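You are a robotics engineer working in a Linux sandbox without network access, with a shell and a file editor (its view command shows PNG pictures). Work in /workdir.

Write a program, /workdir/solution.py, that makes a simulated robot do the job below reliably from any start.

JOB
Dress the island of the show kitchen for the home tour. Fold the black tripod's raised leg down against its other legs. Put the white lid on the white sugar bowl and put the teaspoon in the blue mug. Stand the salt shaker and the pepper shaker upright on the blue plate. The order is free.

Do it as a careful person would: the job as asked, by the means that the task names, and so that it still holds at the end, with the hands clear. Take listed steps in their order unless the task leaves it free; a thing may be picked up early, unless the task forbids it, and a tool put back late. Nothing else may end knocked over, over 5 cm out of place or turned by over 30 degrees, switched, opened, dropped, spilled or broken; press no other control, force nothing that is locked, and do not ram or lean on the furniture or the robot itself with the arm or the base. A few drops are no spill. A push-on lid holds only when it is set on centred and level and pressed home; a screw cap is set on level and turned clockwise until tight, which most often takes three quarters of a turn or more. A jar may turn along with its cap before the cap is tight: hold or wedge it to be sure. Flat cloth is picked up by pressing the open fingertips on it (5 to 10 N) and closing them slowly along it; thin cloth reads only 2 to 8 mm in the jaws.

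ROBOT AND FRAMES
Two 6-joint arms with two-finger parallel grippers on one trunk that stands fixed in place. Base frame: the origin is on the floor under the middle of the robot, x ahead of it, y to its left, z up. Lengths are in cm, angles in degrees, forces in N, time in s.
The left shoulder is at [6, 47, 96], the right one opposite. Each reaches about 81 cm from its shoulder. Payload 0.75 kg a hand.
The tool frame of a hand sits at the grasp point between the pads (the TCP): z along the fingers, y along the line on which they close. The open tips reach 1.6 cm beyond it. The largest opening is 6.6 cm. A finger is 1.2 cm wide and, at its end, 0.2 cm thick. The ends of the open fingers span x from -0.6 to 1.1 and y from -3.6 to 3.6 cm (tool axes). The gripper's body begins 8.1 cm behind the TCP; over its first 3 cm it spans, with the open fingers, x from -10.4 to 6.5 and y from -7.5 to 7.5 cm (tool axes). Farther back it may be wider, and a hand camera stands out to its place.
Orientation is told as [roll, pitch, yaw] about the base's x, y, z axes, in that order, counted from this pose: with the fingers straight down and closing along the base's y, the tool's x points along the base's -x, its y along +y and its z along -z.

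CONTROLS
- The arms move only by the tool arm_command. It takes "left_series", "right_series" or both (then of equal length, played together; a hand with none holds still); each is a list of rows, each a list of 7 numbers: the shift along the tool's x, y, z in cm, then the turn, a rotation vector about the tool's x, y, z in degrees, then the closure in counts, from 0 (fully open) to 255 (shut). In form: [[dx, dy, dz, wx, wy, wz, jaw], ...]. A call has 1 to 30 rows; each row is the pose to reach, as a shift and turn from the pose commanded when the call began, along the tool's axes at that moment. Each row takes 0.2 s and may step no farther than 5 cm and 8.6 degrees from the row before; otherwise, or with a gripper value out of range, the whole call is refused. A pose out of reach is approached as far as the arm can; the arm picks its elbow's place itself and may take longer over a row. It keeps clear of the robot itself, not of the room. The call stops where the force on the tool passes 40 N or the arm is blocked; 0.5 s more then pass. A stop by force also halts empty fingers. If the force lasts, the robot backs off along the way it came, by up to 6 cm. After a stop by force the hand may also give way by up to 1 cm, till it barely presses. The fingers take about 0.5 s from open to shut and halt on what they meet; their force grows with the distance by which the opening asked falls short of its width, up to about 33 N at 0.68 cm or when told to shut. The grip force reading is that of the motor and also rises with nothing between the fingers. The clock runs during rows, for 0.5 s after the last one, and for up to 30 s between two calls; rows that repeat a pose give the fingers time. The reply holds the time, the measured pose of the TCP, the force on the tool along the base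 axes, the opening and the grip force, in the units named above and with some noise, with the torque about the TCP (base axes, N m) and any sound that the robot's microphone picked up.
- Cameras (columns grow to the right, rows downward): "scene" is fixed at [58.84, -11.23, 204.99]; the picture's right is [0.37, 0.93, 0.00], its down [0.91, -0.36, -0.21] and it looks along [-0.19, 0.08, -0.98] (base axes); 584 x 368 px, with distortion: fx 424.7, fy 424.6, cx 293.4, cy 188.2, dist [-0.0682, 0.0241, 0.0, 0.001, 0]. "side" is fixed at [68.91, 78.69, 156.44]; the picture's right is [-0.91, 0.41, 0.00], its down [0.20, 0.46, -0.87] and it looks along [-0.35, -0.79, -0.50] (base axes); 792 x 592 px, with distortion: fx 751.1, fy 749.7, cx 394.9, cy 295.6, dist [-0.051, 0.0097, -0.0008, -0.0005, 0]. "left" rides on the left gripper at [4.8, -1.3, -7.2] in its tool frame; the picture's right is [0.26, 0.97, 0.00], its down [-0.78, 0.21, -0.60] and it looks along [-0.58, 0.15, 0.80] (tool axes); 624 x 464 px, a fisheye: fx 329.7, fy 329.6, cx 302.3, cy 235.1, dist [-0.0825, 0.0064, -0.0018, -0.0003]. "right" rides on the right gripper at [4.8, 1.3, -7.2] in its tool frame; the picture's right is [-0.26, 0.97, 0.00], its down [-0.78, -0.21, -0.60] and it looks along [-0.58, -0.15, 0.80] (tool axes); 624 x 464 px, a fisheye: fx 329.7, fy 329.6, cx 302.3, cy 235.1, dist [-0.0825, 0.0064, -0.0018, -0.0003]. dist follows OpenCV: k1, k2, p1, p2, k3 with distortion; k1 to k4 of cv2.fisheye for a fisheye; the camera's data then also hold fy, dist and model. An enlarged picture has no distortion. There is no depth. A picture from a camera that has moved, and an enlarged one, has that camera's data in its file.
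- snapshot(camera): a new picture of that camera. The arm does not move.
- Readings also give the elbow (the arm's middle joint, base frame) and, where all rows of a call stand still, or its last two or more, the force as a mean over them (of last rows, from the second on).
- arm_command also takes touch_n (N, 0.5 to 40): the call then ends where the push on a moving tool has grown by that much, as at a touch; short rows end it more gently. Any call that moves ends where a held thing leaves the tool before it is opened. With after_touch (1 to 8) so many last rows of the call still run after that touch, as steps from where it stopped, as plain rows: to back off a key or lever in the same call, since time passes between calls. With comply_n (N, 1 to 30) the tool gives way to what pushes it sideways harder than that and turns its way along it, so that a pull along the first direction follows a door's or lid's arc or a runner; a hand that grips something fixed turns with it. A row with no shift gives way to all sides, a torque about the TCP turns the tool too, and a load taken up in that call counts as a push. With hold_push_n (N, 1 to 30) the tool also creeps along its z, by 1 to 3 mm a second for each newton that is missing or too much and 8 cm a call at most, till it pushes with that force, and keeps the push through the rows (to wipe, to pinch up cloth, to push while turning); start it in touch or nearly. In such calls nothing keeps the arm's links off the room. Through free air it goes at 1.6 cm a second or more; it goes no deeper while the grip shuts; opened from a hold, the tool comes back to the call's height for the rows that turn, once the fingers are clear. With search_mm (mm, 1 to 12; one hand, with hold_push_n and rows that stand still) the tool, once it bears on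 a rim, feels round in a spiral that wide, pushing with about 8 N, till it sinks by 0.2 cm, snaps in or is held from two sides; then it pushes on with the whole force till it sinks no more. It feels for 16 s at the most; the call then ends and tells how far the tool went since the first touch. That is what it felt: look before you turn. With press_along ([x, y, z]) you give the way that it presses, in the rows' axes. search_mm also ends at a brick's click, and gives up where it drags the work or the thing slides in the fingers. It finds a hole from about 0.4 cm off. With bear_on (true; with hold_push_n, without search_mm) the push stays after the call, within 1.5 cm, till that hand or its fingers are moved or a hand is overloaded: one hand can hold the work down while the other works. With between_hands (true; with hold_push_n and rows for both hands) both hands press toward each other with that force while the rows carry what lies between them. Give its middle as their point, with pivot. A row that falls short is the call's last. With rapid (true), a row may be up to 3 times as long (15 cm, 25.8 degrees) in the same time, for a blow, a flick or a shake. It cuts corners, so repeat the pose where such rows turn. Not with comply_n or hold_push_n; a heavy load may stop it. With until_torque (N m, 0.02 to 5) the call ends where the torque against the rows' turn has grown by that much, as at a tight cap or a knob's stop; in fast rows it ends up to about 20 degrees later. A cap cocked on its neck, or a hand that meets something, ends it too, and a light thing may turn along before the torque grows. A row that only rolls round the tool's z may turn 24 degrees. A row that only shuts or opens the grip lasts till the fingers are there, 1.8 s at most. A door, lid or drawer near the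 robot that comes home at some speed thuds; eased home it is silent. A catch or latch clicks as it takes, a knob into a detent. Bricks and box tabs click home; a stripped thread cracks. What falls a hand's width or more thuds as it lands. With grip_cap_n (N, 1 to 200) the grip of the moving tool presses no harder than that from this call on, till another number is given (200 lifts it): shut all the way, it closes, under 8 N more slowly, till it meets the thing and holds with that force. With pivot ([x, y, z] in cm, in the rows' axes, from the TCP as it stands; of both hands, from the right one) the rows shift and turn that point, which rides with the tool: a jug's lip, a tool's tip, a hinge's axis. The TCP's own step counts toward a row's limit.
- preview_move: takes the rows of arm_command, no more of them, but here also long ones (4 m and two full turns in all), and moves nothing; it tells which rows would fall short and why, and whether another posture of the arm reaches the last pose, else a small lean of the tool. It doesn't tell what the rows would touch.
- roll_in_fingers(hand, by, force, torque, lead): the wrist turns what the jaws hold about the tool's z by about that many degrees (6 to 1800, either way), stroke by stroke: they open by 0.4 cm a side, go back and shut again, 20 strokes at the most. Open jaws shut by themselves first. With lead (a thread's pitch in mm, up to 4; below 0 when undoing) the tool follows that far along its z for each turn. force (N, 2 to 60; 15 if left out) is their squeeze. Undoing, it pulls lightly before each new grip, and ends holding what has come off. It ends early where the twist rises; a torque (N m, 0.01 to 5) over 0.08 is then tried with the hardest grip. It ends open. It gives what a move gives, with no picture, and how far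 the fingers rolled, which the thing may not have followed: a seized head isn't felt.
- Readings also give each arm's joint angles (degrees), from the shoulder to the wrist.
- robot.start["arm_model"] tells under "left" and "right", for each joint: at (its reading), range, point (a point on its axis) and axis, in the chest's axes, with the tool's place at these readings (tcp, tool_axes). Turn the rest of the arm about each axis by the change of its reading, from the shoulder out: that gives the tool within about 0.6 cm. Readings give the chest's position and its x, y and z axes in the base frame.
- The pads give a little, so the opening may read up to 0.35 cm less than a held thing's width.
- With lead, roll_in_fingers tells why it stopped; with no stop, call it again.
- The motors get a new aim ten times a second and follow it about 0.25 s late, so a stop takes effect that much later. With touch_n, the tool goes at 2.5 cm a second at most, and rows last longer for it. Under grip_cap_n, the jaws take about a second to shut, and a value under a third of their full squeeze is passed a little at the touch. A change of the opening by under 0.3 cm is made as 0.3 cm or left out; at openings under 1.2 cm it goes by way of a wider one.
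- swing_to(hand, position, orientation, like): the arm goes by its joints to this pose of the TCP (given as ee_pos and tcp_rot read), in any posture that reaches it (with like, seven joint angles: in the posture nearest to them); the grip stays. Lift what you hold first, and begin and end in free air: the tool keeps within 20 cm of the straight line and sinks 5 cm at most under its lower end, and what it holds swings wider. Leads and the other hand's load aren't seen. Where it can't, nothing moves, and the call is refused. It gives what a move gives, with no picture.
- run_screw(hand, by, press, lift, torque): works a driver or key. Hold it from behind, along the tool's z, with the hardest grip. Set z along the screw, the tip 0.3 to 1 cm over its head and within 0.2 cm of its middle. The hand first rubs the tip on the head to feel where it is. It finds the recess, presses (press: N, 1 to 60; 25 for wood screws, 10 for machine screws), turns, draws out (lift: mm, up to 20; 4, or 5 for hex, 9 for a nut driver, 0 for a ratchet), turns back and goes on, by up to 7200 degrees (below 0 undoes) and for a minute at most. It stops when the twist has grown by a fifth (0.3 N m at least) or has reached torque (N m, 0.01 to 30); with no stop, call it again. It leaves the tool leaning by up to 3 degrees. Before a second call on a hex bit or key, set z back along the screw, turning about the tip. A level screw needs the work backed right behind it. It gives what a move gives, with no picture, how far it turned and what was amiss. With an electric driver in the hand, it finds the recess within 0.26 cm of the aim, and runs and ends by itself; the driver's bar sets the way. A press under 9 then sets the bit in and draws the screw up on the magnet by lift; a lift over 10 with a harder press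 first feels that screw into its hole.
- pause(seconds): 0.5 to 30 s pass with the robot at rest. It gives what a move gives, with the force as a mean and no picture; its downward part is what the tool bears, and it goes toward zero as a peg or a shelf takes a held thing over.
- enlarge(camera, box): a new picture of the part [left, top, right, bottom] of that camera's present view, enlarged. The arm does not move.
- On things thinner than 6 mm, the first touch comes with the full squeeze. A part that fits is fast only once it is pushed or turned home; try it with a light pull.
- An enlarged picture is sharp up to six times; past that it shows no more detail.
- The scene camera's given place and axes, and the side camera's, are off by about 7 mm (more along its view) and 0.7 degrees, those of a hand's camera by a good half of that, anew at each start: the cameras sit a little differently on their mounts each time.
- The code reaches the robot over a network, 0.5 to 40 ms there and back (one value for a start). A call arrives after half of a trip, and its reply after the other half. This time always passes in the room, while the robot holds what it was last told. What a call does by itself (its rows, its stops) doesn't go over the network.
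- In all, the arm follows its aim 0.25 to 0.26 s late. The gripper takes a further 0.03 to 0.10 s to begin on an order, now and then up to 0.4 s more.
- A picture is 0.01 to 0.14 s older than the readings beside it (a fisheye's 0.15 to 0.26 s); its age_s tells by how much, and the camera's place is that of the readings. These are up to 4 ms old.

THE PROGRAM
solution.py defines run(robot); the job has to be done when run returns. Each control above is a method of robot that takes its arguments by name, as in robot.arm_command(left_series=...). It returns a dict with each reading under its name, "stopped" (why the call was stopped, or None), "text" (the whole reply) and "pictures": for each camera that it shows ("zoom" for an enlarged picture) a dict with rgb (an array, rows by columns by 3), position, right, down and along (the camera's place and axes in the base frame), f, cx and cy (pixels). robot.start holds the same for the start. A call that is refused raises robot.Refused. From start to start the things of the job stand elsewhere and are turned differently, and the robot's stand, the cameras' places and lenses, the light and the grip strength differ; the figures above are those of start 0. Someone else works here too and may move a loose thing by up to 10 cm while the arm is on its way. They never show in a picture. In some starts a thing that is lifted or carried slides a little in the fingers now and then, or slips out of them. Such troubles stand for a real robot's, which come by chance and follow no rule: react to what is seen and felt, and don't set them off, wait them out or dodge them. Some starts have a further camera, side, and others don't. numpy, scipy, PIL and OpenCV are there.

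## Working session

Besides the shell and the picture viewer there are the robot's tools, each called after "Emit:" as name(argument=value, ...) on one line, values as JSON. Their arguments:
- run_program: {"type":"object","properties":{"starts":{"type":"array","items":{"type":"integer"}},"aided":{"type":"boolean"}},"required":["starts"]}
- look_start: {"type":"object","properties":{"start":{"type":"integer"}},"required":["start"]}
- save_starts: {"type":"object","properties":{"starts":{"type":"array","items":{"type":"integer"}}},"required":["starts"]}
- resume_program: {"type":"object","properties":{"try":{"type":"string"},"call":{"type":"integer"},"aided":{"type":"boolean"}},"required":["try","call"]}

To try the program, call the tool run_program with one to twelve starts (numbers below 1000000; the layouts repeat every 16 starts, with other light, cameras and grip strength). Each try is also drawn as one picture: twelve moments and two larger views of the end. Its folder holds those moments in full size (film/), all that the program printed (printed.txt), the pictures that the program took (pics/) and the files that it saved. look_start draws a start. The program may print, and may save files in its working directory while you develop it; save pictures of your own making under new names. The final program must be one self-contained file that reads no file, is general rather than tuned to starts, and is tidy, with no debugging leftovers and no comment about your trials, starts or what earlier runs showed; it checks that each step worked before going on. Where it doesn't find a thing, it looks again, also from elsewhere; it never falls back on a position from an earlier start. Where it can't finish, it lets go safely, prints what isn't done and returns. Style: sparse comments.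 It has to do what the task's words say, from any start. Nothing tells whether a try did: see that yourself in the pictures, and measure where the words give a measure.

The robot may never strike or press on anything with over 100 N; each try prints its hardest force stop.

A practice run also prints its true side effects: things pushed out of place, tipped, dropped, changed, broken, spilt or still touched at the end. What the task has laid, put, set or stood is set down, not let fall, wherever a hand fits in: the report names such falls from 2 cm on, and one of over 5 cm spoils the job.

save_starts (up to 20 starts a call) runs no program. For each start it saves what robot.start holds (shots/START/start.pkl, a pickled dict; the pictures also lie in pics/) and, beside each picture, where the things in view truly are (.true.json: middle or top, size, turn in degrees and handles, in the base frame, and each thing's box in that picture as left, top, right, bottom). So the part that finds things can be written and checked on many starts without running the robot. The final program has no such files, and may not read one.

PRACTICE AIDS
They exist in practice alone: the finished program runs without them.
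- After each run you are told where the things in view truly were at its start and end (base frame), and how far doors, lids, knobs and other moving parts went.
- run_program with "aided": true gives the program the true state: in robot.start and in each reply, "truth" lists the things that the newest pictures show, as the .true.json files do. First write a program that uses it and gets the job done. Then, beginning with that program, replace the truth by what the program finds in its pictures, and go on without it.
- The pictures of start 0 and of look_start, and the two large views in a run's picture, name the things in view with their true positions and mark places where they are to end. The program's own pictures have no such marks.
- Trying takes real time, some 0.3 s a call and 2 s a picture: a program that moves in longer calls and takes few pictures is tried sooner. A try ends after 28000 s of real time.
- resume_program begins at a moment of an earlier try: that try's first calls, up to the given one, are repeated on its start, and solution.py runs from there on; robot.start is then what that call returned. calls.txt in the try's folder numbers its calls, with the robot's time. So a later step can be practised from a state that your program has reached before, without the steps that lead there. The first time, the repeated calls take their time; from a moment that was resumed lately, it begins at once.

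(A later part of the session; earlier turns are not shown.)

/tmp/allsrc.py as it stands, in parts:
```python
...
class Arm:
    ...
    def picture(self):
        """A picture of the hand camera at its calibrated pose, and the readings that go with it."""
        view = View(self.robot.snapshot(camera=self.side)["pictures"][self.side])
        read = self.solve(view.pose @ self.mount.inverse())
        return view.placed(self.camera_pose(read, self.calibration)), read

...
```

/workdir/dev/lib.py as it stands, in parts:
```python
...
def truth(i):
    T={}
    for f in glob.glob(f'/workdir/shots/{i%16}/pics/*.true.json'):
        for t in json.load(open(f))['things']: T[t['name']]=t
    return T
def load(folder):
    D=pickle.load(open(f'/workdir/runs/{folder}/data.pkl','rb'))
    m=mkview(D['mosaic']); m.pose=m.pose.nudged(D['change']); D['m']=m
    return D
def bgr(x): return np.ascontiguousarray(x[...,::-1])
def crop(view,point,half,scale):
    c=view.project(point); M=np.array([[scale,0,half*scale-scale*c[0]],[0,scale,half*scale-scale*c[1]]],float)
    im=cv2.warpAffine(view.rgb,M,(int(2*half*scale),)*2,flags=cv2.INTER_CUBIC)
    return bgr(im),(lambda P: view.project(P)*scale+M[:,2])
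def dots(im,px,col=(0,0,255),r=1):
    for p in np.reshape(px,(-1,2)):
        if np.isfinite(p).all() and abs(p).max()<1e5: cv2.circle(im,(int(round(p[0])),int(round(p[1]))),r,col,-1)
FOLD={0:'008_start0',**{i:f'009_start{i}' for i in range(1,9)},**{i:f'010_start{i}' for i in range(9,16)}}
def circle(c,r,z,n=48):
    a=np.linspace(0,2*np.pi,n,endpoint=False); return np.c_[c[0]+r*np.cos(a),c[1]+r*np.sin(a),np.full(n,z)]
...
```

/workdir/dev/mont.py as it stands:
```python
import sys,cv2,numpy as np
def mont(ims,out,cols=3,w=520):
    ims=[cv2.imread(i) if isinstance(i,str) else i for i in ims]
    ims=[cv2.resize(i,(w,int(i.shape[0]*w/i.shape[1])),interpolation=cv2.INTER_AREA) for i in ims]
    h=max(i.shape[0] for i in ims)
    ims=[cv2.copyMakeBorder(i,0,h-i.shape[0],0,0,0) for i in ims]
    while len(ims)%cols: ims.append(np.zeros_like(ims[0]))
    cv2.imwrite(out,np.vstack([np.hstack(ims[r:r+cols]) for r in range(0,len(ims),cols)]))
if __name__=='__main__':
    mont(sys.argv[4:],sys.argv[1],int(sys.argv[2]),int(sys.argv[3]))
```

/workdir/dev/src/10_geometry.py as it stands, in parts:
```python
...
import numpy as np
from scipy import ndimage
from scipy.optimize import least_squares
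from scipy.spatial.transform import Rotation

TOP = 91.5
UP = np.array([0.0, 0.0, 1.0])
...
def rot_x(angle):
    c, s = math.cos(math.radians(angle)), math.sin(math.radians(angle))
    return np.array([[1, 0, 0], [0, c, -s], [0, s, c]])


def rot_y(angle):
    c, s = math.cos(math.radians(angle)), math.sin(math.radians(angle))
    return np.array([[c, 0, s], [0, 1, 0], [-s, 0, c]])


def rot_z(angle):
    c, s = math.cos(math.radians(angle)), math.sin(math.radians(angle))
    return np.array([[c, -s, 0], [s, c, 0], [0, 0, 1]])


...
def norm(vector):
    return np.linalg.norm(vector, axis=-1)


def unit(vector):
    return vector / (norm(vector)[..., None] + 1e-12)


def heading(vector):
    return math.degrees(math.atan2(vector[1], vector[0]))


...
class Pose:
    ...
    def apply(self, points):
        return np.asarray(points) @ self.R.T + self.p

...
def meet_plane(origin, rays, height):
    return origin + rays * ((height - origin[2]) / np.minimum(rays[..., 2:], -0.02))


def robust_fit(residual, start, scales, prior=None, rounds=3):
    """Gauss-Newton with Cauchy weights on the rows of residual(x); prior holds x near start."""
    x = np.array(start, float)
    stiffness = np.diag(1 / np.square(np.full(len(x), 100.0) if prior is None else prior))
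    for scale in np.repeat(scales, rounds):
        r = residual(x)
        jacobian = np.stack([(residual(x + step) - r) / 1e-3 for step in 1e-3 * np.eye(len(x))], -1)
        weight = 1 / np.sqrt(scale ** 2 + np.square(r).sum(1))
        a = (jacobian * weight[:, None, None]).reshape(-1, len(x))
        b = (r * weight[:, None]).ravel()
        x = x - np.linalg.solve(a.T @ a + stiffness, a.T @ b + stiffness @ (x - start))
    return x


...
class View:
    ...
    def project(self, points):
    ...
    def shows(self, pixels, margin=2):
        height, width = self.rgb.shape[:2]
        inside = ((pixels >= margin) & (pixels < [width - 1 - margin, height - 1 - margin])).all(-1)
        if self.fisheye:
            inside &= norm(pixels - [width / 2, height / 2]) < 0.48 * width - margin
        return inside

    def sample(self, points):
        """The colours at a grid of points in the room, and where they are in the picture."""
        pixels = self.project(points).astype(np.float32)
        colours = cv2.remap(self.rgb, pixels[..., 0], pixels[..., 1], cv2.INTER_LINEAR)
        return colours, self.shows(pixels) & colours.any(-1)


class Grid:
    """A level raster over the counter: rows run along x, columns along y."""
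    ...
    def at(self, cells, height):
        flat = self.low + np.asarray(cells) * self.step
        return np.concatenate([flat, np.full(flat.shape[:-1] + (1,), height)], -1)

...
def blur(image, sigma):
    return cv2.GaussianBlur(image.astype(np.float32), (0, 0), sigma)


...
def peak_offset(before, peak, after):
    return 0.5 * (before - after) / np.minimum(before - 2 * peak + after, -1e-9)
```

View /workdir/dev/m.png

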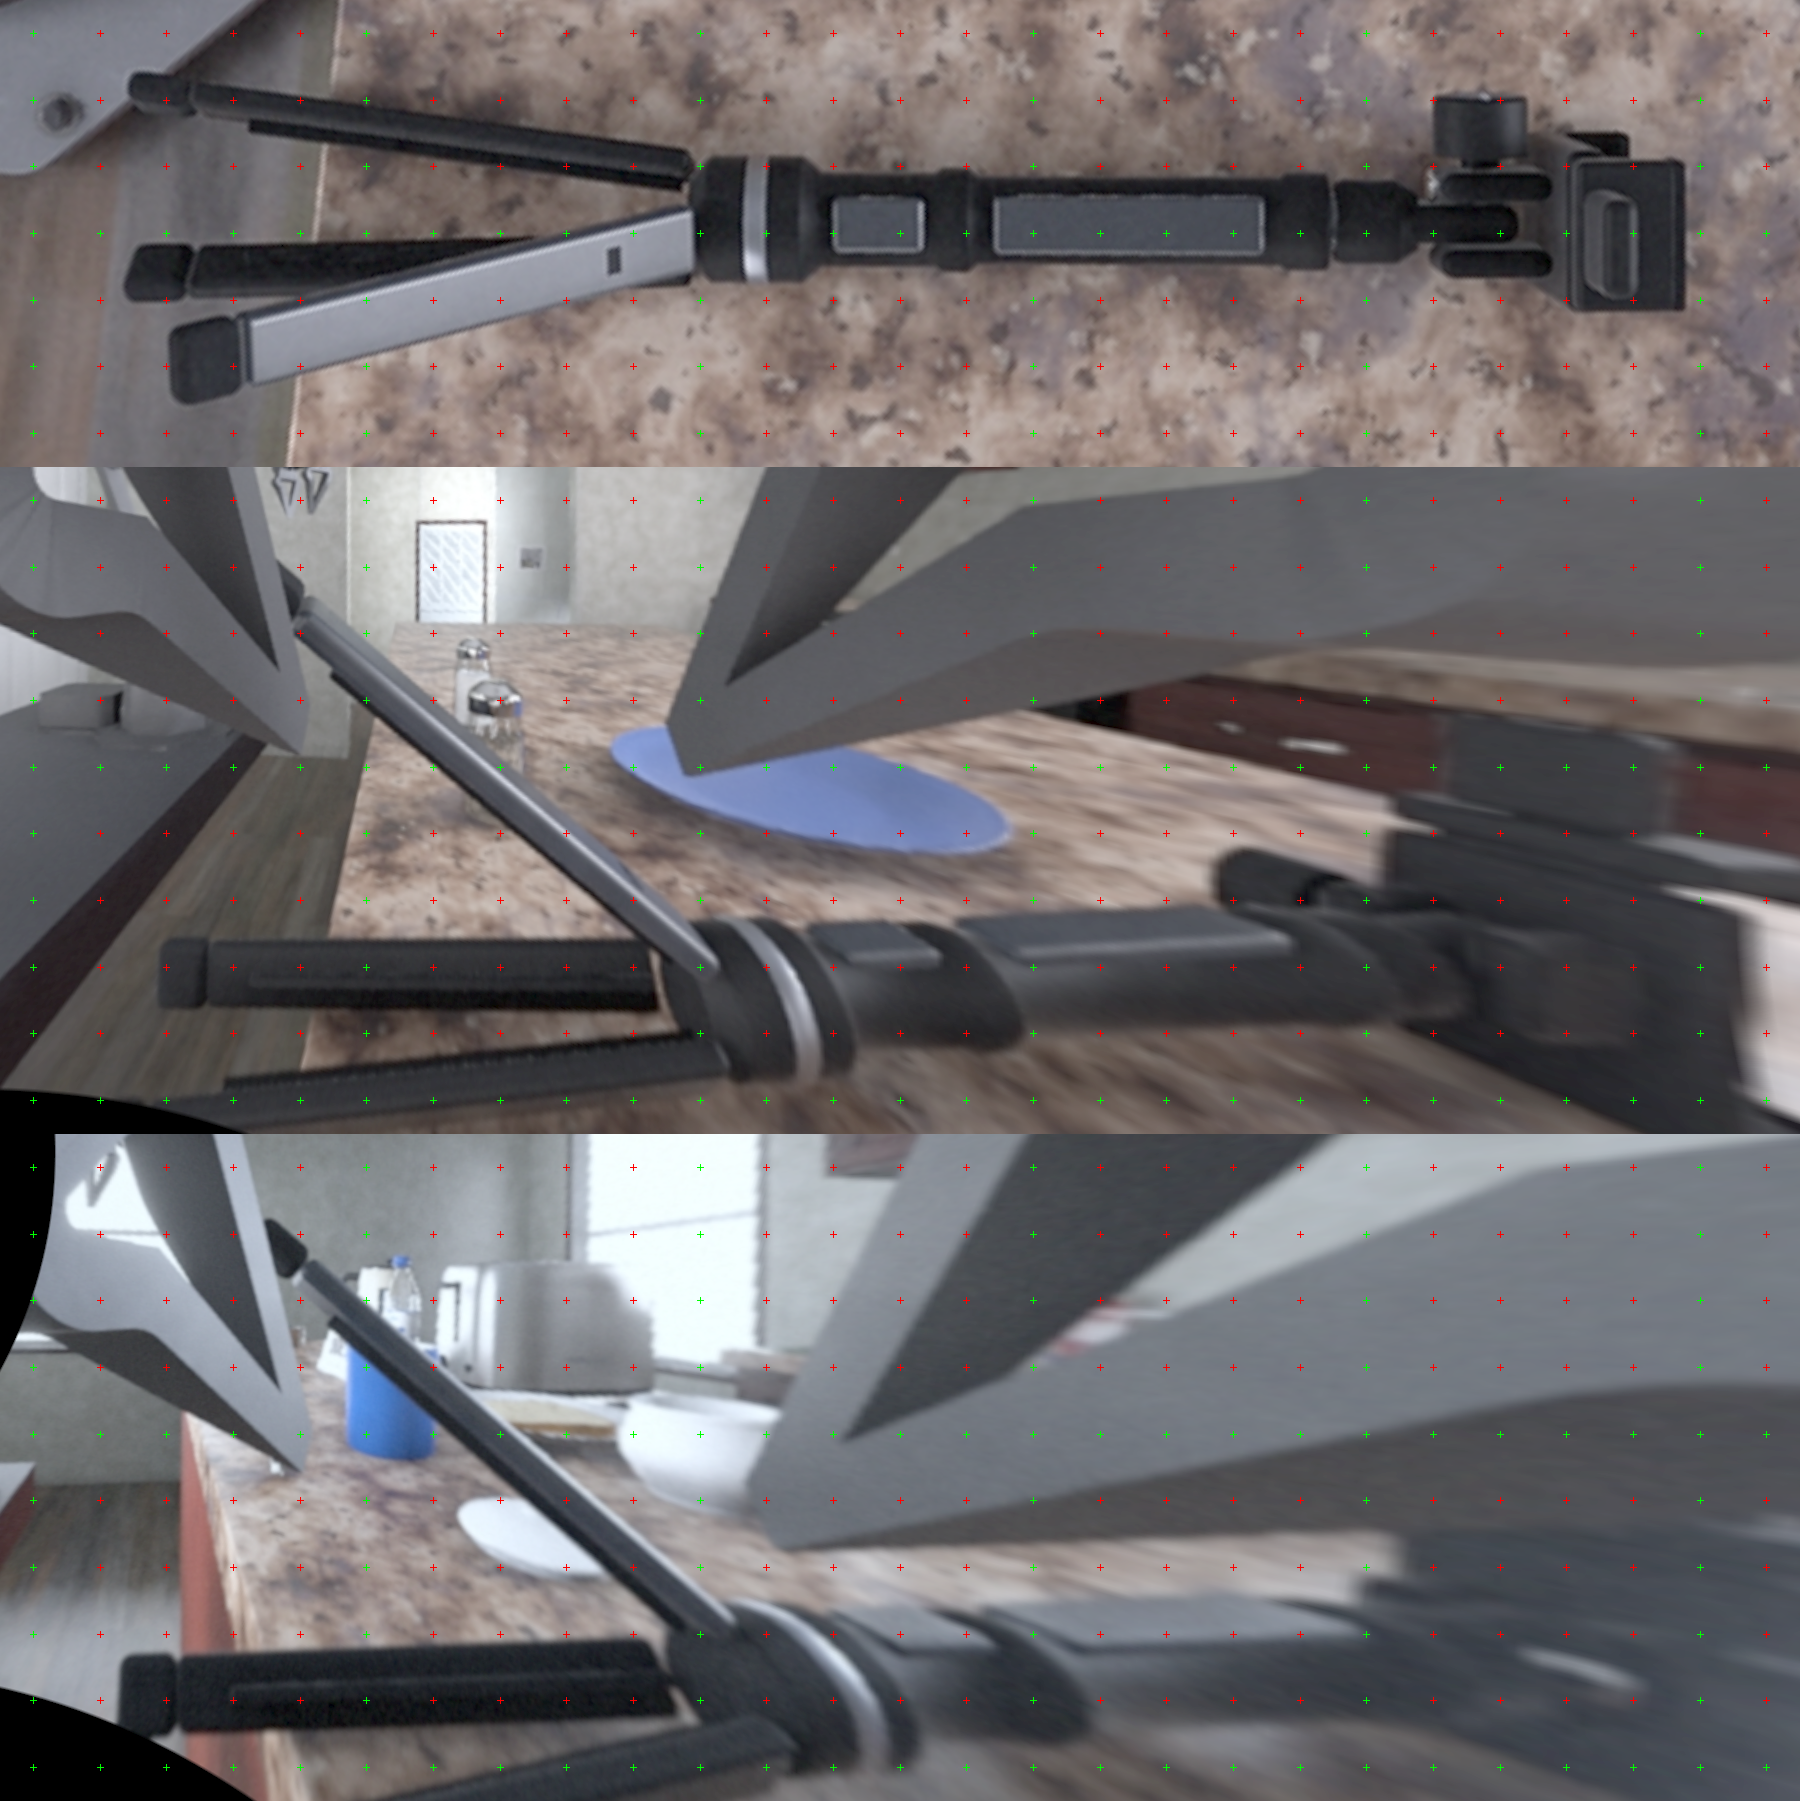

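```bash
cd /workdir; cat > dev/src/15_shapes.py <<'EOF'


# ---------------------------------------------------------------- shapes and their outlines

def lathe(*profile, axes=np.eye(3)):
    """Convex slices of a round body, from (radius, height) pairs."""
    turn = np.radians(np.arange(0, 360, 7.5))
    rings = [np.c_[r * np.cos(turn), r * np.sin(turn), np.full(len(turn), z)] @ axes.T for r, z in profile]
    return [np.r_[a, b] for a, b in zip(rings, rings[1:])]


def bar(*stations):
    """Convex pieces of a bar along x, from (x, z, half width, half thickness) at each station."""
    section = np.array([(y * a, z * b) for a, b in ((1, 0.6), (0.8, 1)) for y in (-1, 1) for z in (-1, 1)])
    rings = [np.c_[np.full(8, x), section * (width, depth) + (0, z)] for x, z, width, depth in stations]
    return [np.r_[a, b] for a, b in zip(rings, rings[1:])]


@dataclass
class Shape:
    """Layers of convex parts, nearest to an overhead camera first, and the tone of each layer."""
    layers: list
    tones: tuple = ()
    round: bool = True

    @property
    def points(self):
        return np.concatenate([part for layer in self.layers for part in layer])


LID_SEAT, KNOB_HEIGHT, KNOB_WIDTH = 5.8, 3.1, 1.92
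LID = Shape([lathe((3.28, 0), (3.32, 0.7), (3.85, 0.7), (3.92, 0.85), (3.82, 1.02), (2.4, 1.52), (0.68, 1.88),
                   (0.52, 2.1), (0.52, 2.55), (0.93, 2.9), (0.97, 3.15), (0.87, 3.5), (0.7, 3.6))], ("white",))
BOWL = Shape([lathe((3.5, 6.45), (3.5, 6.46)),
              lathe((2.8, 0), (2.85, 0.5), (3.6, 1.1), (4.2, 2.0), (4.45, 3.0), (4.38, 3.9), (4.08, 4.9),
                    (3.82, 5.7), (3.92, 5.95), (3.92, 6.4), (3.8, 6.5))], ("grey", "white"))
MUG_FLOOR, MUG_RIM, MUG_MOUTH = 0.7, 9.5, 3.5
MUG = Shape([lathe((MUG_MOUTH, 9.45), (MUG_MOUTH, 9.46)),
             lathe((3.4, 0), (3.8, 0.5), *[(3.88, z) for z in np.linspace(2, MUG_RIM, 5)])], ("grey", "blue"))
PLATE_FLOOR, PLATE_FLAT = 0.6, 5.85
PLATE = Shape([lathe((5.8, 0), (9.95, 1.8), (9.95, 2.0))], ("blue",))
SHAKER = Shape([lathe((1.7, 6.75), (1.7, 7.75), (1.55, 8.1), (0.9, 8.68), (0.4, 8.77)),
                lathe((1.85, 0.55), (1.78, 2.1), (1.7, 3.7), (1.62, 5.3))], ("grey",))
SPOON = Shape([bar((-7, 0.22, 0.35, 0.08), (-6.7, 0.17, 0.5, 0.1), (-5.6, 0.1, 0.53, 0.1), (-4, 0.32, 0.49, 0.1),
                   (-2, 0.7, 0.4, 0.1), (0, 1.08, 0.3, 0.1), (1.7, 1.3, 0.25, 0.1), (2.8, 1.12, 0.3, 0.1))
               + [np.concatenate(lathe((1, 0.97), (0.85, 0.5), (0.45, 0.1), (0.1, 0))) * (2.2, 1.43, 1)
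                  + (4.85, 0, 0)]], ("grey",), round=False)

# The tripod's frame sits at its hub, x toward the head; it rests a little pitched and rolled.
TRIPOD_REST = Pose(2.9 * UP, rot_y(-2.7) @ rot_x(9.8))
TRIPOD_BODY = (lathe((1.5, -0.2), (1.85, 0.3), (1.85, 3.0), (1.35, 3.6), *[(1.35, x) for x in (7, 11, 15, 18.6)],
                     (1.15, 18.9), (1.15, 20.6), (0.6, 21.3), (0.6, 22), axes=rot_y(90))
               + bar((22, 0, 1.5, 1.3), (25, 0, 1.5, 1.3)) + bar((25.3, 0.8, 2.2, 4.9), (28.3, 0.8, 2.2, 4.9)))
TRIPOD = Shape([[TRIPOD_REST.apply(part) for part in TRIPOD_BODY]], ("dark",), round=False)
LEG_LENGTH, LEG_BACK = 17.0, 0.36
LEG = Shape([bar(*[(-x, 0, 0.97, LEG_BACK) for x in np.linspace(0.5, LEG_LENGTH, 8)])], round=False)


def leg_pose(tripod, opening, roll=0.0):
    """The frame of a leg: at its hinge, y along the hinge, the leg along -x, z out of its back."""
    return tripod @ TRIPOD_REST @ Pose(np.zeros(3), rot_x(roll)) @ Pose(1.43 * UP, rot_y(opening))


def draw_parts(view, parts, pose, mask):
    """Fill the parts into the mask; returns the corners of each one's outline, as points and pixels."""
    pixels = view.project(pose.apply(np.concatenate(parts))).astype(np.float32)
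    hulls = []
    for part, flat in zip(parts, np.split(pixels, np.cumsum([len(part) for part in parts]))):
        corners = cv2.convexHull(flat, returnPoints=False)[:, 0]
        cv2.fillConvexPoly(mask, np.round(8 * flat[corners]).astype(np.int32), 1, shift=3)
        hulls.append((part[corners], flat[corners]))
    return hulls


def pick(image, pixels):
    """The image's values at the nearest pixels."""
    columns, rows = np.moveaxis(np.round(pixels).astype(int), -1, 0)
    return image[np.clip(rows, 0, image.shape[0] - 1), np.clip(columns, 0, image.shape[1] - 1)]


class Edges:
    """A view's edges, against which shapes are fitted; hidden masks what stands in front."""

    def __init__(self, view, hidden=None):
        self.view = view
        self.hidden = np.zeros(view.rgb.shape[:2], np.uint8) if hidden is None else hidden
        light = blur(np.log(view.rgb + np.float32(25)), 0.8)
        across, down = (cv2.Sobel(light, cv2.CV_32F, k, 1 - k, scale=1 / 8) for k in (1, 0))
        self.slopes = np.dstack([across, down])
        slope = across + 1j * down
        self.directions = np.square(slope).sum(-1) / (np.square(np.abs(slope)).sum(-1) + 0.03 ** 2)

    def outline(self, shape, pose):
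        """Points on the shape's visible outline, in its own frame, with their normals in the picture."""
        mask, found = self.hidden.copy(), []
        for layer in shape.layers:
            for points, pixels in draw_parts(self.view, layer, pose, mask):
                spans = np.roll(pixels, -1, 0) - pixels
                ends = np.cumsum(norm(spans))
                marks = np.arange(0.5, ends[-1], 2.0)
                side = np.searchsorted(ends, marks)
                share = (1 - (ends[side] - marks) / norm(spans[side]))[:, None]
                normals = unit(spans[side][:, ::-1] * [1, -1])
                outside = pixels[side] + share * spans[side] + 2 * normals
                free = (pick(mask, outside) == 0) & self.view.shows(outside, 4)
                found.append(np.c_[points[side] + share * (np.roll(points, -1, 0) - points)[side], normals][free])
        found = np.concatenate(found)
        return found[:, :3], found[:, 3:]

    def agreement(self, pixels, normals):
        """How well the picture's edges run along an outline: near 1 if they do, near 0 by chance."""
        if len(normals) < 12:
            return np.zeros(pixels.shape[:-2])
        return (pick(self.directions, pixels) * np.square(normals @ [1, -1j])).real.mean(-1)

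    def score(self, shape, pose):
        points, normals = self.outline(shape, pose)
        return float(self.agreement(self.view.project(pose.apply(points)), normals))

    def nearest_edges(self, pixels, normals, reach):
        offsets = np.arange(-1.5 * reach, 1.5 * reach + 0.1, 0.5)
        probes = (pixels[:, None] + offsets[:, None] * normals[:, None]).astype(np.float32)
        slopes = cv2.remap(self.slopes, probes[..., 0], probes[..., 1], cv2.INTER_LINEAR)
        strength = norm(np.einsum("nskc,nk->nsc", slopes.reshape(len(pixels), -1, 2, 3), normals))
        peaks = (strength[:, 1:-1] >= strength[:, :-2]) & (strength[:, 1:-1] > strength[:, 2:])
        merit = np.sqrt(strength[:, 1:-1]) * peaks * np.exp(-0.5 * np.square(offsets[1:-1] / reach))
        rows, best = np.arange(len(pixels)), merit.argmax(1) + 1
        exact = offsets[best] + 0.5 * peak_offset(*(strength[rows, best + k] for k in (-1, 0, 1)))
        return pixels + np.clip(exact, -2 * reach, 2 * reach)[:, None] * normals, merit.max(1) > 0.1

    def refine(self, shape, placing, start, spread):
        """The parameters near start that put the outline of placing(parameters) on the picture's edges."""
        x = np.array(start, float)
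        for reach in (4, 3, 2, 1.5):
            points, normals = self.outline(shape, placing(x))
            if len(points) < 12:
                break
            edges, clear = self.nearest_edges(self.view.project(placing(x).apply(points)), normals, reach)
            points, normals, edges = points[clear], normals[clear], edges[clear]

            def misses(trial):
                return ((self.view.project(placing(trial).apply(points)) - edges) * normals).sum(1, keepdims=True)

            x = robust_fit(misses, x, (reach / 2,), prior=np.asarray(spread) / 4, anchor=np.zeros(len(x)))
        return x

    def search(self, shape, placing, spread, tries=600):
        """The best fit of a shape whose pose is placing(parameters), these lying within spread of zero."""
        samples = 2 * qmc.Halton(len(spread), scramble=False).random(tries) - 1
        starts = [np.zeros(len(spread))]
        points, normals = self.outline(shape, placing(starts[0]))
        for size in (1.0, 0.35):
            trials = starts[-1] + size * samples * spread
            scores = self.agreement(self.view.project([placing(x).apply(points) for x in trials]), normals)
            starts += list(trials[np.argsort(scores)[-2:]])
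        fits = [self.refine(shape, placing, x, spread) for x in starts]
        scores = [self.score(shape, placing(x)) for x in fits]
        return fits[np.argmax(scores)], max(scores)


def on_counter(pose):
    """A placing that shifts a pose along the counter and, given a third parameter, turns it."""
    return lambda x: Pose(pose.p + [x[0], x[1], 0], rot_z(sum(x[2:])) @ pose.R)
EOF
python - <<'EOF'
import re
p='/workdir/dev/src/10_geometry.py'; s=open(p).read()
s=s.replace('''def robust_fit(residual, start, scales, prior=None, rounds=3):
    """Gauss-Newton with Cauchy weights on the rows of residual(x); prior holds x near start."""
    x = np.array(start, float)
    stiffness = np.diag(1 / np.square(np.full(len(x), 100.0) if prior is None else prior))
''','''def robust_fit(residual, start, scales, prior=None, rounds=3, anchor=None):
    """Gauss-Newton with Cauchy weights on the rows of residual(x); prior holds x near the anchor."""
    x = np.array(start, float)
    anchor = x.copy() if anchor is None else anchor
    stiffness = np.diag(1 / np.square(np.full(len(x), 100.0) if prior is None else prior))
''').replace("stiffness @ (x - start))","stiffness @ (x - anchor))")
s=s.replace("from scipy import ndimage\n","from scipy import fft, ndimage\n").replace("from scipy.spatial.transform import Rotation\n","from scipy.spatial.transform import Rotation\nfrom scipy.stats import qmc\n")
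open(p,'w').write(s)
EOF
cat > dev/src/40_survey.py <<'EOF'


# ---------------------------------------------------------------- finding things from above

COUNTER_COLOUR = np.array([1.17, 0.97, 0.86])


def ramp(value, low, high):
    return np.clip((value - low) / (high - low), 0, 1)


class Survey(Edges):
    """The overhead picture, turned to look straight down, with the tone of each pixel."""

    def __init__(self, mosaic):
        grid, view = Grid(0.1), copy.copy(mosaic)
        view.rgb, seen = mosaic.sample(grid.points(TOP))
        view.pose = Pose(mosaic.pose.p, np.array([[0.0, 1, 0], [1, 0, 0], [0, 0, -1]]))
        view.focal = np.full(2, (view.pose.p[2] - TOP) / grid.step)
        view.centre = (view.pose.p[:2] - grid.low)[::-1] / grid.step
        super().__init__(view)
        colours = blur(view.rgb, 1.0)
        middle = np.median(colours[240:500, 350:1250][seen[240:500, 350:1250]], 0)
        red, green, blue = np.moveaxis(np.log((colours + 4) / (middle + 4) * COUNTER_COLOUR), -1, 0)
        plain = 1 - ramp(np.hypot(red - blue, 2 * green - red - blue), 0.13, 0.26)
        self.tones = {"grey": plain * seen, "white": plain * ramp(green, 0.05, 0.35),
                      "blue": ramp(blue - red, 0.25, 0.5), "dark": (1 - ramp(green, -0.7, -0.2)) * seen}
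        self.spectra = {}

    def correlate(self, name, image, kernel):
        """The image's correlation with a kernel that is centred on pixel zero, at half the size."""
        if name not in self.spectra:
            self.spectra[name] = fft.fft2(sum(image[i::2, j::2] for i in (0, 1) for j in (0, 1)) / 4)
        return fft.ifft2(self.spectra[name] * np.conj(fft.fft2(kernel))).real

    def candidates(self, shape, count, base=TOP, rest=np.eye(3)):
        """Poses at which the shape's top layer matches the picture's edges and tone best."""
        top = Shape(shape.layers[:1])
        height = base + (top.points @ rest[2]).mean()
        middle = np.array([56.0, 2.0, base])
        centre = self.view.project([*middle[:2], height])
        size = np.array(self.hidden.shape) // 2
        best, turns = np.zeros(size), np.zeros(size)
        for yaw in [0] if shape.round else range(0, 360, 4):
            pose = Pose(middle, rot_z(yaw) @ rest)
            points, normals = self.outline(top, pose)
            columns, rows = np.round((self.view.project(pose.apply(points)) - centre) / 2).astype(int).T
            lines, area = np.zeros(size, np.complex64), np.zeros_like(self.hidden)
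            np.add.at(lines, (rows, columns), np.square(normals @ [1, 1j]) / len(points))
            draw_parts(self.view, top.layers[0], pose, area)
            area = np.roll(area[::2, ::2], -np.round(centre[::-1] / 2).astype(int), (0, 1)).astype(np.float32)
            tone = self.correlate(shape.tones[0], self.tones[shape.tones[0]], area / area.sum())
            match = self.correlate("edges", self.directions, lines) * tone
            turns, best = np.where(match > best, yaw, turns), np.maximum(best, match)
        peaks = np.argwhere((best == ndimage.maximum_filter(best, 11)) & (best > 0.02))
        peaks = peaks[np.argsort(-best[tuple(peaks.T)])[:count]]
        rays = np.c_[(2 * peaks[:, ::-1] + 0.5 - self.view.centre) / self.view.focal, np.ones(len(peaks))]
        places = meet_plane(self.view.pose.p, rays @ self.view.pose.R.T, height)
        return [Pose(np.r_[place[:2], base], rot_z(turns[tuple(peak)]) @ rest) for place, peak in zip(places, peaks)]

    def tone_shares(self, shape, pose):
        covered, shares = np.zeros_like(self.hidden), []
        for layer, tone in zip(shape.layers, shape.tones):
            before = covered.copy()
            draw_parts(self.view, layer, pose, covered)
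            shares.append(cv2.mean(self.tones[tone].astype(np.float32), covered - before)[0])
        return shares

    def find(self, shape, count=6, **placement):
        """Fitted poses of the shape with their ratings, best first."""
        found = []
        for pose in self.candidates(shape, count, **placement):
            spread = [2, 2] if shape.round else [2, 2, 20]
            placing = on_counter(pose)
            pose = placing(self.refine(shape, placing, np.zeros(len(spread)), spread))
            found.append((self.score(shape, pose), self.tone_shares(shape, pose), pose))
        return sorted(found, key=lambda entry: -entry[0] * min(entry[1]))
EOF
cat > /tmp/a.py <<'EOF'
import sys,time; sys.path.insert(0,'/workdir/dev')
from lib import *
for i in map(int,sys.argv[1:]):
    D=load(FOLD[i]); T=truth(i); t=time.time(); S=Survey(D['m']); print('==',i,round(time.time()-t,1))
    for n,sh in (('sugar bowl lid',LID),('sugar bowl',BOWL),('mug',MUG),('side plate',PLATE),('salt shaker',SHAKER),('teaspoon',SPOON),('third tripod leg',TRIPOD)):
        t=time.time(); F=S.find(sh)
        print(n[-8:].ljust(8),np.array(T[n].get('centre',T[n].get('top'))[:2]),round(time.time()-t,1),*[f"| {e:.2f} {np.array(s)} {p.p[:2].round(1)} {heading(p.R[:,0]):.0f}" for e,s,p in F[:3]])
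EOF
python /tmp/a.py 1 6
```

```text
== 1 0.6
bowl lid [ 35.  -10.2] 0.2 | 0.98 [1.] [ 35.5 -10.2] 0 | 0.93 [0.3] [ 70.  -14.3] 0 | 0.41 [0.55] [ 66.8 -13.4] 0
gar bowl [ 65.8 -13.4] 0.2 | 0.92 [0.99 0.97] [ 66.4 -13.2] 0 | 0.24 [1.   0.39] [ 75.5 -60.4] 0 | 0.49 [0.92 0.19] [ 43.8 -39.5] 0
mug      [ 42.  -40.2] 0.2 | 0.86 [0.92 0.79] [ 42.7 -38.3] 0 | 0.44 [0.99 0.  ] [ 64.6 -12.5] 0 | 0.37 [1. 0.] [32.9 -8.6] 0
de plate [62.7 28.7] 0.1 | 0.96 [0.95] [63.1 29. ] 0 | 0.15 [0.72] [59.5 30.1] 0 | 0.14 [0.7] [61.4 32.7] 0
t shaker [42.2 34.9] 0.1 | 0.35 [1.] [ 72.9 -58.4] 0 | 0.34 [0.98] [67.   2.5] 0 | 0.32 [1.] [ 66.  -11.4] 0
teaspoon [ 38.6 -25.4] 1.9 | 0.61 [1.] [ 82.9 -64.8] 97 | 0.71 [0.81] [ 39.2 -25.2] -59 | 0.58 [0.91] [31.7 -3.2] 4
ipod leg [33.1 -2.3] 2.4 | 0.63 [0.86] [40.4 -0. ] 7 | 0.48 [0.81] [65.8  3.2] -172 | 0.41 [0.83] [67.7  3.5] -172
== 6 0.8
bowl lid [ 35.1 -11. ] 0.4 | 0.96 [0.97] [ 34.9 -11.1] 0 | 0.84 [0.22] [ 66.6 -16.2] 0 | 0.74 [0.21] [ 49.6 -43.7] 0
gar bowl [ 64.6 -14.1] 0.3 | 0.88 [0.7  0.89] [ 64.4 -14.3] 0 | 0.49 [1.   0.16] [34.4 -9.4] 0 | 0.37 [0.43 0.15] [ 47.5 -40.1] 0
mug      [ 47.5 -40.6] 0.3 | 0.81 [0.49 0.72] [ 47.3 -38.9] 0 | 0.30 [0.98 0.  ] [34.  -8.8] 0 | 0.39 [0.71 0.  ] [ 63.6 -13.3] 0
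de plate [54.3 33. ] 0.2 | 0.96 [0.89] [54.3 32.9] 0 | 0.09 [0.56] [57.4 27.1] 0 | 0.08 [0.56] [49.4 30. ] 0
t shaker [31.7 26.2] 0.2 | 0.74 [0.6] [31.5 26.1] 0 | 0.70 [0.56] [32.3 17.9] 0 | 0.35 [0.83] [66.7  2.2] 0
teaspoon [ 36.7 -26.8] 3.4 | 0.65 [0.77] [33.1 -2.8] 10 | 0.58 [0.81] [31. -3.] 4 | 0.52 [0.89] [26.2  1.7] 176
ipod leg [33.1 -2.3] 3.5 | 0.65 [0.9] [39.8 -0.2] 6 | 0.45 [0.91] [68.4  2.4] -176 | 0.42 [0.86] [60.7  1.8] -176
```

```bash
cd /workdir; cat > /tmp/b.py <<'EOF'
import sys,time; sys.path.insert(0,'/workdir/dev')
from lib import *
ims=[]
for i in (1,6,2):
    D=load(FOLD[i]); S=Survey(D['m'])
    t=S.tones; ims+=[bgr(S.view.rgb)[40:700,150:1300],(np.dstack([t['blue']+t['white'],t['grey'],t['dark']]).clip(0,1)*255).astype(np.uint8)[40:700,150:1300]]
mont(ims,'/workdir/dev/m.png',2,800)
# colour statistics
def stat(S,pts):
    c=pick(blur(S.view.rgb,1.0),S.view.project(pts)).reshape(-1,3); return c
for i in range(16):
    D=load(FOLD[i]); S=Survey(D['m']); col=blur(S.view.rgb,1.0); seen=S.view.rgb.any(-1)
    mid=np.median(col[240:500,350:1250][seen[240:500,350:1250]],0)
    lid=S.find(LID,2)[0][2]; b=S.find(BOWL,2)[0][2]
    f=lambda c:np.median(c,0)
    L=f(stat(S,circle(lid.p,2.5,92.9))); B=f(stat(S,circle(b.p,1.5,98)))
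    print(i,mid.round(),L.round(),(mid/L)/(mid/L).mean(),(mid/B)/(mid/B).mean(),np.log((L[1]+4)/(mid[1]+4)).round(2),np.log((B[1]+4)/(mid[1]+4)).round(2))
EOF
python /tmp/b.py
```

```text
0 [83. 71. 67.] [184. 190. 205.] [1.17 0.97 0.86] [1.16 0.97 0.87] 0.96 -0.09
1 [102.  86.  76.] [216. 222. 216.] [1.17 0.96 0.88] [1.14 0.95 0.91] 0.93 -0.26
2 [81. 70. 67.] [161. 166. 173.] [1.15 0.97 0.88] [1.14 0.96 0.9 ] 0.83 -0.25
3 [114. 101. 103.] [225. 236. 253.] [1.14 0.96 0.91] [1.14 0.95 0.91] 0.83 -0.29
4 [100.  87.  83.] [192. 196. 212.] [1.15 0.98 0.86] [1.15 0.98 0.87] 0.78 -0.29
5 [100.  84.  77.] [203. 206. 210.] [1.16 0.96 0.87] [1.15 0.96 0.89] 0.87 -0.15
6 [141. 119. 115.] [206. 206. 205.] [1.12 0.96 0.92] [1.11 0.95 0.94] 0.53 -0.17
7 [87. 76. 78.] [164. 169. 184.] [1.14 0.96 0.9 ] [1.13 0.96 0.91] 0.77 -0.12
8 [98. 81. 79.] [207. 209. 217.] [1.16 0.95 0.89] [1.14 0.95 0.91] 0.92 -0.25
9 [87. 73. 68.] [191. 192. 191.] [1.14 0.96 0.9 ] [1.12 0.95 0.93] 0.93 -0.24
10 [103.  87.  80.] [201. 204. 205.] [1.15 0.96 0.89] [1.13 0.96 0.91] 0.83 -0.16
11 [112.  93.  89.] [231. 227. 230.] [1.13 0.96 0.91] [1.12 0.96 0.93] 0.86 -0.23
12 [81. 74. 71.] [174. 192. 211.] [1.18 0.98 0.85] [1.17 0.97 0.86] 0.92 -0.34
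13 [109.  91.  85.] [219. 217. 222.] [1.14 0.97 0.89] [1.13 0.97 0.9 ] 0.84 -0.11
14 [94. 80. 77.] [202. 203. 202.] [1.12 0.95 0.92] [1.11 0.95 0.94] 0.9 -0.05
15 [104.  88.  85.] [217. 217. 217.] [1.13 0.95 0.92] [1.12 0.94 0.94] 0.88 -0.13
```

View /workdir/dev/m.png

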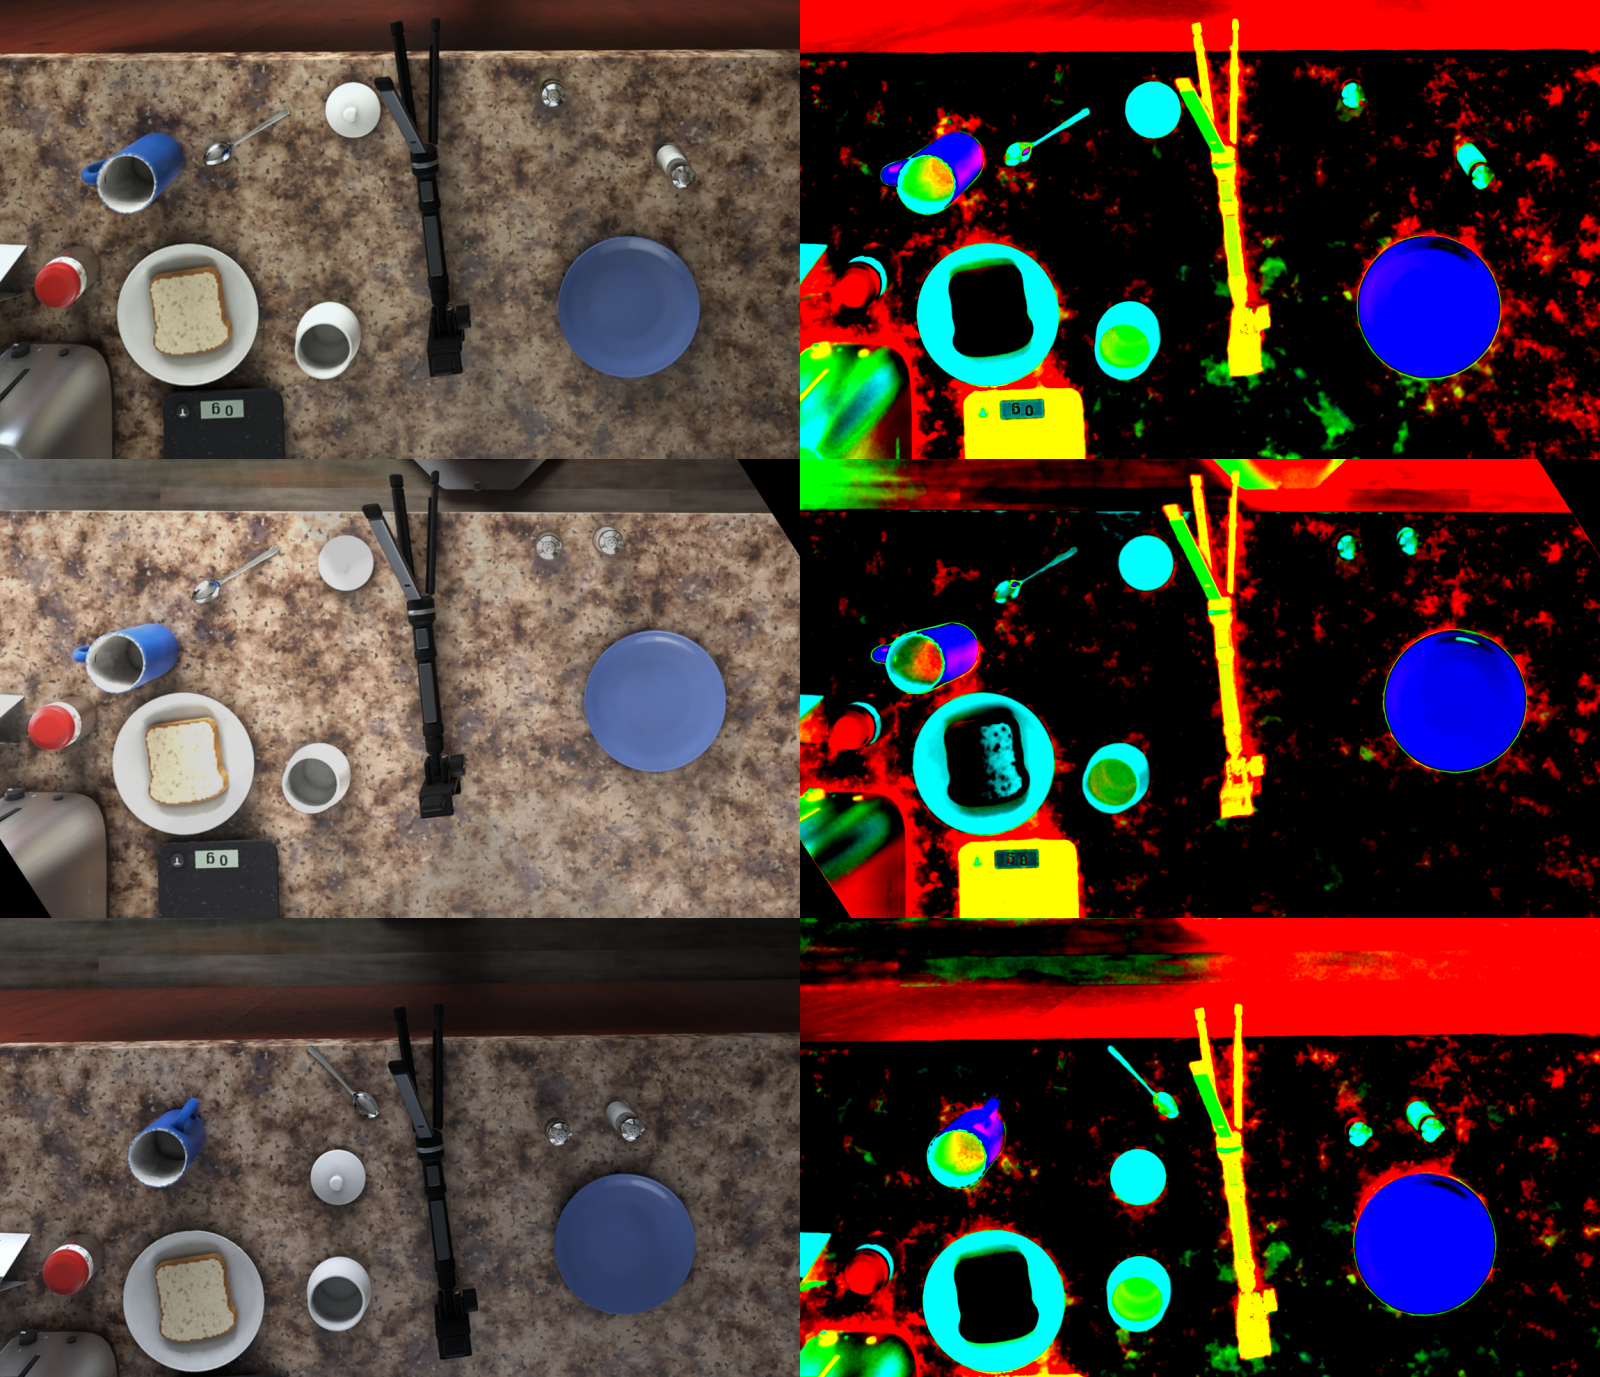

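```bash
cd /workdir; python - <<'EOF'
p='/workdir/dev/src/40_survey.py'; s=open(p).read()
s=s.replace("[1.17, 0.97, 0.86]","[1.14, 0.96, 0.9]")
s=s.replace('''        self.tones = {"grey": plain * seen, "white": plain * ramp(green, 0.05, 0.35),
                      "blue": ramp(blue - red, 0.25, 0.5), "dark": (1 - ramp(green, -0.7, -0.2)) * seen}
''','''        dark = 1 - ramp(green, -0.7, -0.2)
        small = plain - cv2.morphologyEx(blur(plain, 2), cv2.MORPH_OPEN, disc(26))
        contrast = blur(norm(self.slopes), 3)
        self.tones = {"grey": plain * seen, "white": plain * ramp(green, 0.05, 0.35), "dark": dark * seen,
                      "blue": ramp(blue - red, 0.25, 0.5), "steel": np.maximum(small, 0) * (1 - dark)}
        self.tones["chrome"] = self.tones["steel"] * ramp(contrast, 0.03, 0.09)
''')
s=s.replace('''class Survey(Edges):''','''def disc(radius):
    return cv2.getStructuringElement(cv2.MORPH_ELLIPSE, (2 * radius + 1, 2 * radius + 1))


class Survey(Edges):''')
s=s.replace('''match = self.correlate("edges", self.directions, lines) * tone''','''match = (self.correlate("edges", self.directions, lines) + 0.3) * tone''')
open(p,'w').write(s)
p='/workdir/dev/src/15_shapes.py'; s=open(p).read()
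s=s.replace('''(1.62, 5.3))], ("grey",))
''','''(1.62, 5.3))])
CAP = Shape([lathe((1.55, 8.05), (1.55, 8.06))], ("chrome",), marks=lathe((0.88, 8.68), (0.88, 8.69)))
''').replace('''+ (4.85, 0, 0)]], ("grey",)''','''+ (4.85, 0, 0)]], ("steel",)''')
s=s.replace('''    round: bool = True
''','''    round: bool = True
    marks: list = field(default_factory=list)
''').replace('''        for layer in shape.layers:
            for points, pixels in draw_parts''','''        for layer in filter(None, [shape.marks, *shape.layers]):
            for points, pixels in draw_parts''')
s=s.replace('''    """Layers of convex parts, nearest to an overhead camera first, and the tone of each layer."""''','''    """Layers of convex parts, front to back, the tone of each layer, and marks on the front."""''')
open(p,'w').write(s)
p='/workdir/dev/src/40_survey.py'; s=open(p).read()
s=s.replace("top = Shape(shape.layers[:1])","top = replace(shape, layers=shape.layers[:1])")
open(p,'w').write(s)
EOF
cat > /tmp/a.py <<'EOF'
import sys,time; sys.path.insert(0,'/workdir/dev')
from lib import *
ims=[]
for i in range(16):
    D=load(FOLD[i]); T=truth(i); S=Survey(D['m']); 
    F=S.find(CAP,8); tr=[np.array(T[n]['centre'][:2]) for n in ('salt shaker','pepper shaker')]
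    print(i,*[f"{'*' if min(norm(p.p[:2]-t) for t in tr)<1.2 else ' '}{e:.2f} {s[0]:.2f}"+('' if min(norm(p.p[:2]-t) for t in tr)<1.2 else str(p.p[:2].round())) for e,s,p in F[:4]],end=' || ')
    for e,s,p in F[:2]:
        im,pr=crop(S.view,p.p+UP*6,38,3); dots(im,pr(p.apply(S.outline(SHAKER,p)[0][::3]))); ims.append(im)
    F=S.find(SPOON,4); t=T['teaspoon']['centre'][:2]
    print(*[f"{'*' if norm(p.p[:2]-t)<1.2 else ' '}{e:.2f} {s[0]:.2f}"+('' if norm(p.p[:2]-t)<1.2 else str(p.p[:2].round())) for e,s,p in F[:3]])
mont(ims,'/workdir/dev/m.png',8,228)
EOF
python /tmp/a.py
```

```text
0 *0.54 0.91 *0.47 0.95  0.31 0.67[ 45. -44.]  0.33 0.54[ 44. -16.] || *0.76 0.84  0.48 0.74[ 38. -17.]  0.34 0.90[ 32. -47.]
1 *0.60 0.82 *0.53 0.91  0.41 0.81[40. 33.]  0.33 0.79[ 39. -27.] || *0.71 0.86  0.38 0.89[ 71. -35.]  0.36 0.90[ 57. -34.]
2 *0.40 0.90  0.42 0.80[46. 26.] *0.34 0.92  0.26 0.81[44. -8.] || *0.68 0.87  0.35 0.94[ 68. -35.]  0.36 0.86[ 81. -34.]
3 *0.62 0.84 *0.54 0.89  0.36 0.84[ 32. -14.]  0.38 0.51[23.  5.] || *0.74 0.86  0.66 0.73[ 60. -59.]  0.57 0.67[ 60. -56.]
4 *0.62 0.97 *0.53 0.96 *0.54 0.91  0.38 0.62[ 86. -34.] || *0.81 0.85  0.42 0.88[ 80. -44.]  0.38 0.95[ 73. -37.]
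5 *0.51 0.95 *0.49 0.90  0.37 0.91[ 34. -46.]  0.38 0.86[43. 32.] || *0.78 0.93  0.34 0.97[ 56. -44.]  0.35 0.91[ 57. -46.]
6 *0.59 0.86 *0.41 0.90  0.29 0.77[ 38. -28.]  0.24 0.35[30. -5.] || *0.72 0.81  0.36 0.92[ 70. -35.]  0.39 0.76[ 65. -40.]
7 *0.58 0.95 *0.53 0.94  0.27 0.84[36. -9.]  0.41 0.48[43.  4.] || *0.80 0.92  0.40 0.88[ 74. -30.]  0.37 0.92[ 68. -23.]
8 *0.52 0.89 *0.51 0.91 *0.47 0.80  0.36 0.56[ 62. -68.] || *0.76 0.89  0.39 0.94[ 67. -32.]  0.39 0.82[ 62. -37.]
9 *0.51 0.90  0.54 0.84[42. 31.]  0.25 0.74[ 43. -30.]  0.29 0.58[43. -6.] || *0.55 0.75  0.43 0.87[ 68. -33.]  0.40 0.87[ 61. -39.]
10 *0.45 0.97 *0.43 0.93  0.33 0.86[ 39. -24.]  0.40 0.52[43. -5.] || *0.75 0.90  0.38 0.88[ 75. -38.]  0.36 0.90[ 63. -40.]
11 *0.53 0.91 *0.50 0.89  0.39 0.58[ 77. -68.]  0.13 0.76[ 47. -13.] || *0.68 0.81  0.37 0.97[ 76. -27.]  0.36 0.95[ 75. -29.]
12 *0.67 0.93 *0.48 0.96 *0.44 0.90  0.28 0.74[35. -7.] || *0.58 0.84  0.50 0.87[ 55. -46.]  0.52 0.79[ 54. -48.]
13 *0.54 0.93 *0.51 0.94  0.41 0.54[ 40. -11.]  0.28 0.77[ 41. -29.] || *0.72 0.83  0.39 0.92[ 70. -45.]  0.38 0.89[ 58. -47.]
14 *0.58 0.77  0.41 0.76[ 33. -28.]  0.40 0.68[35. 40.]  0.34 0.45[40. -0.] || *0.60 0.75  0.52 0.78[ 55. -67.]  0.40 0.95[ 62. -28.]
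15 *0.57 0.89 *0.48 0.90  0.19 0.72[ 46. -18.]  0.20 0.57[ 55. -65.] || *0.62 0.79  0.44 0.90[ 70. -35.]  0.39 0.97[ 70. -32.]
```

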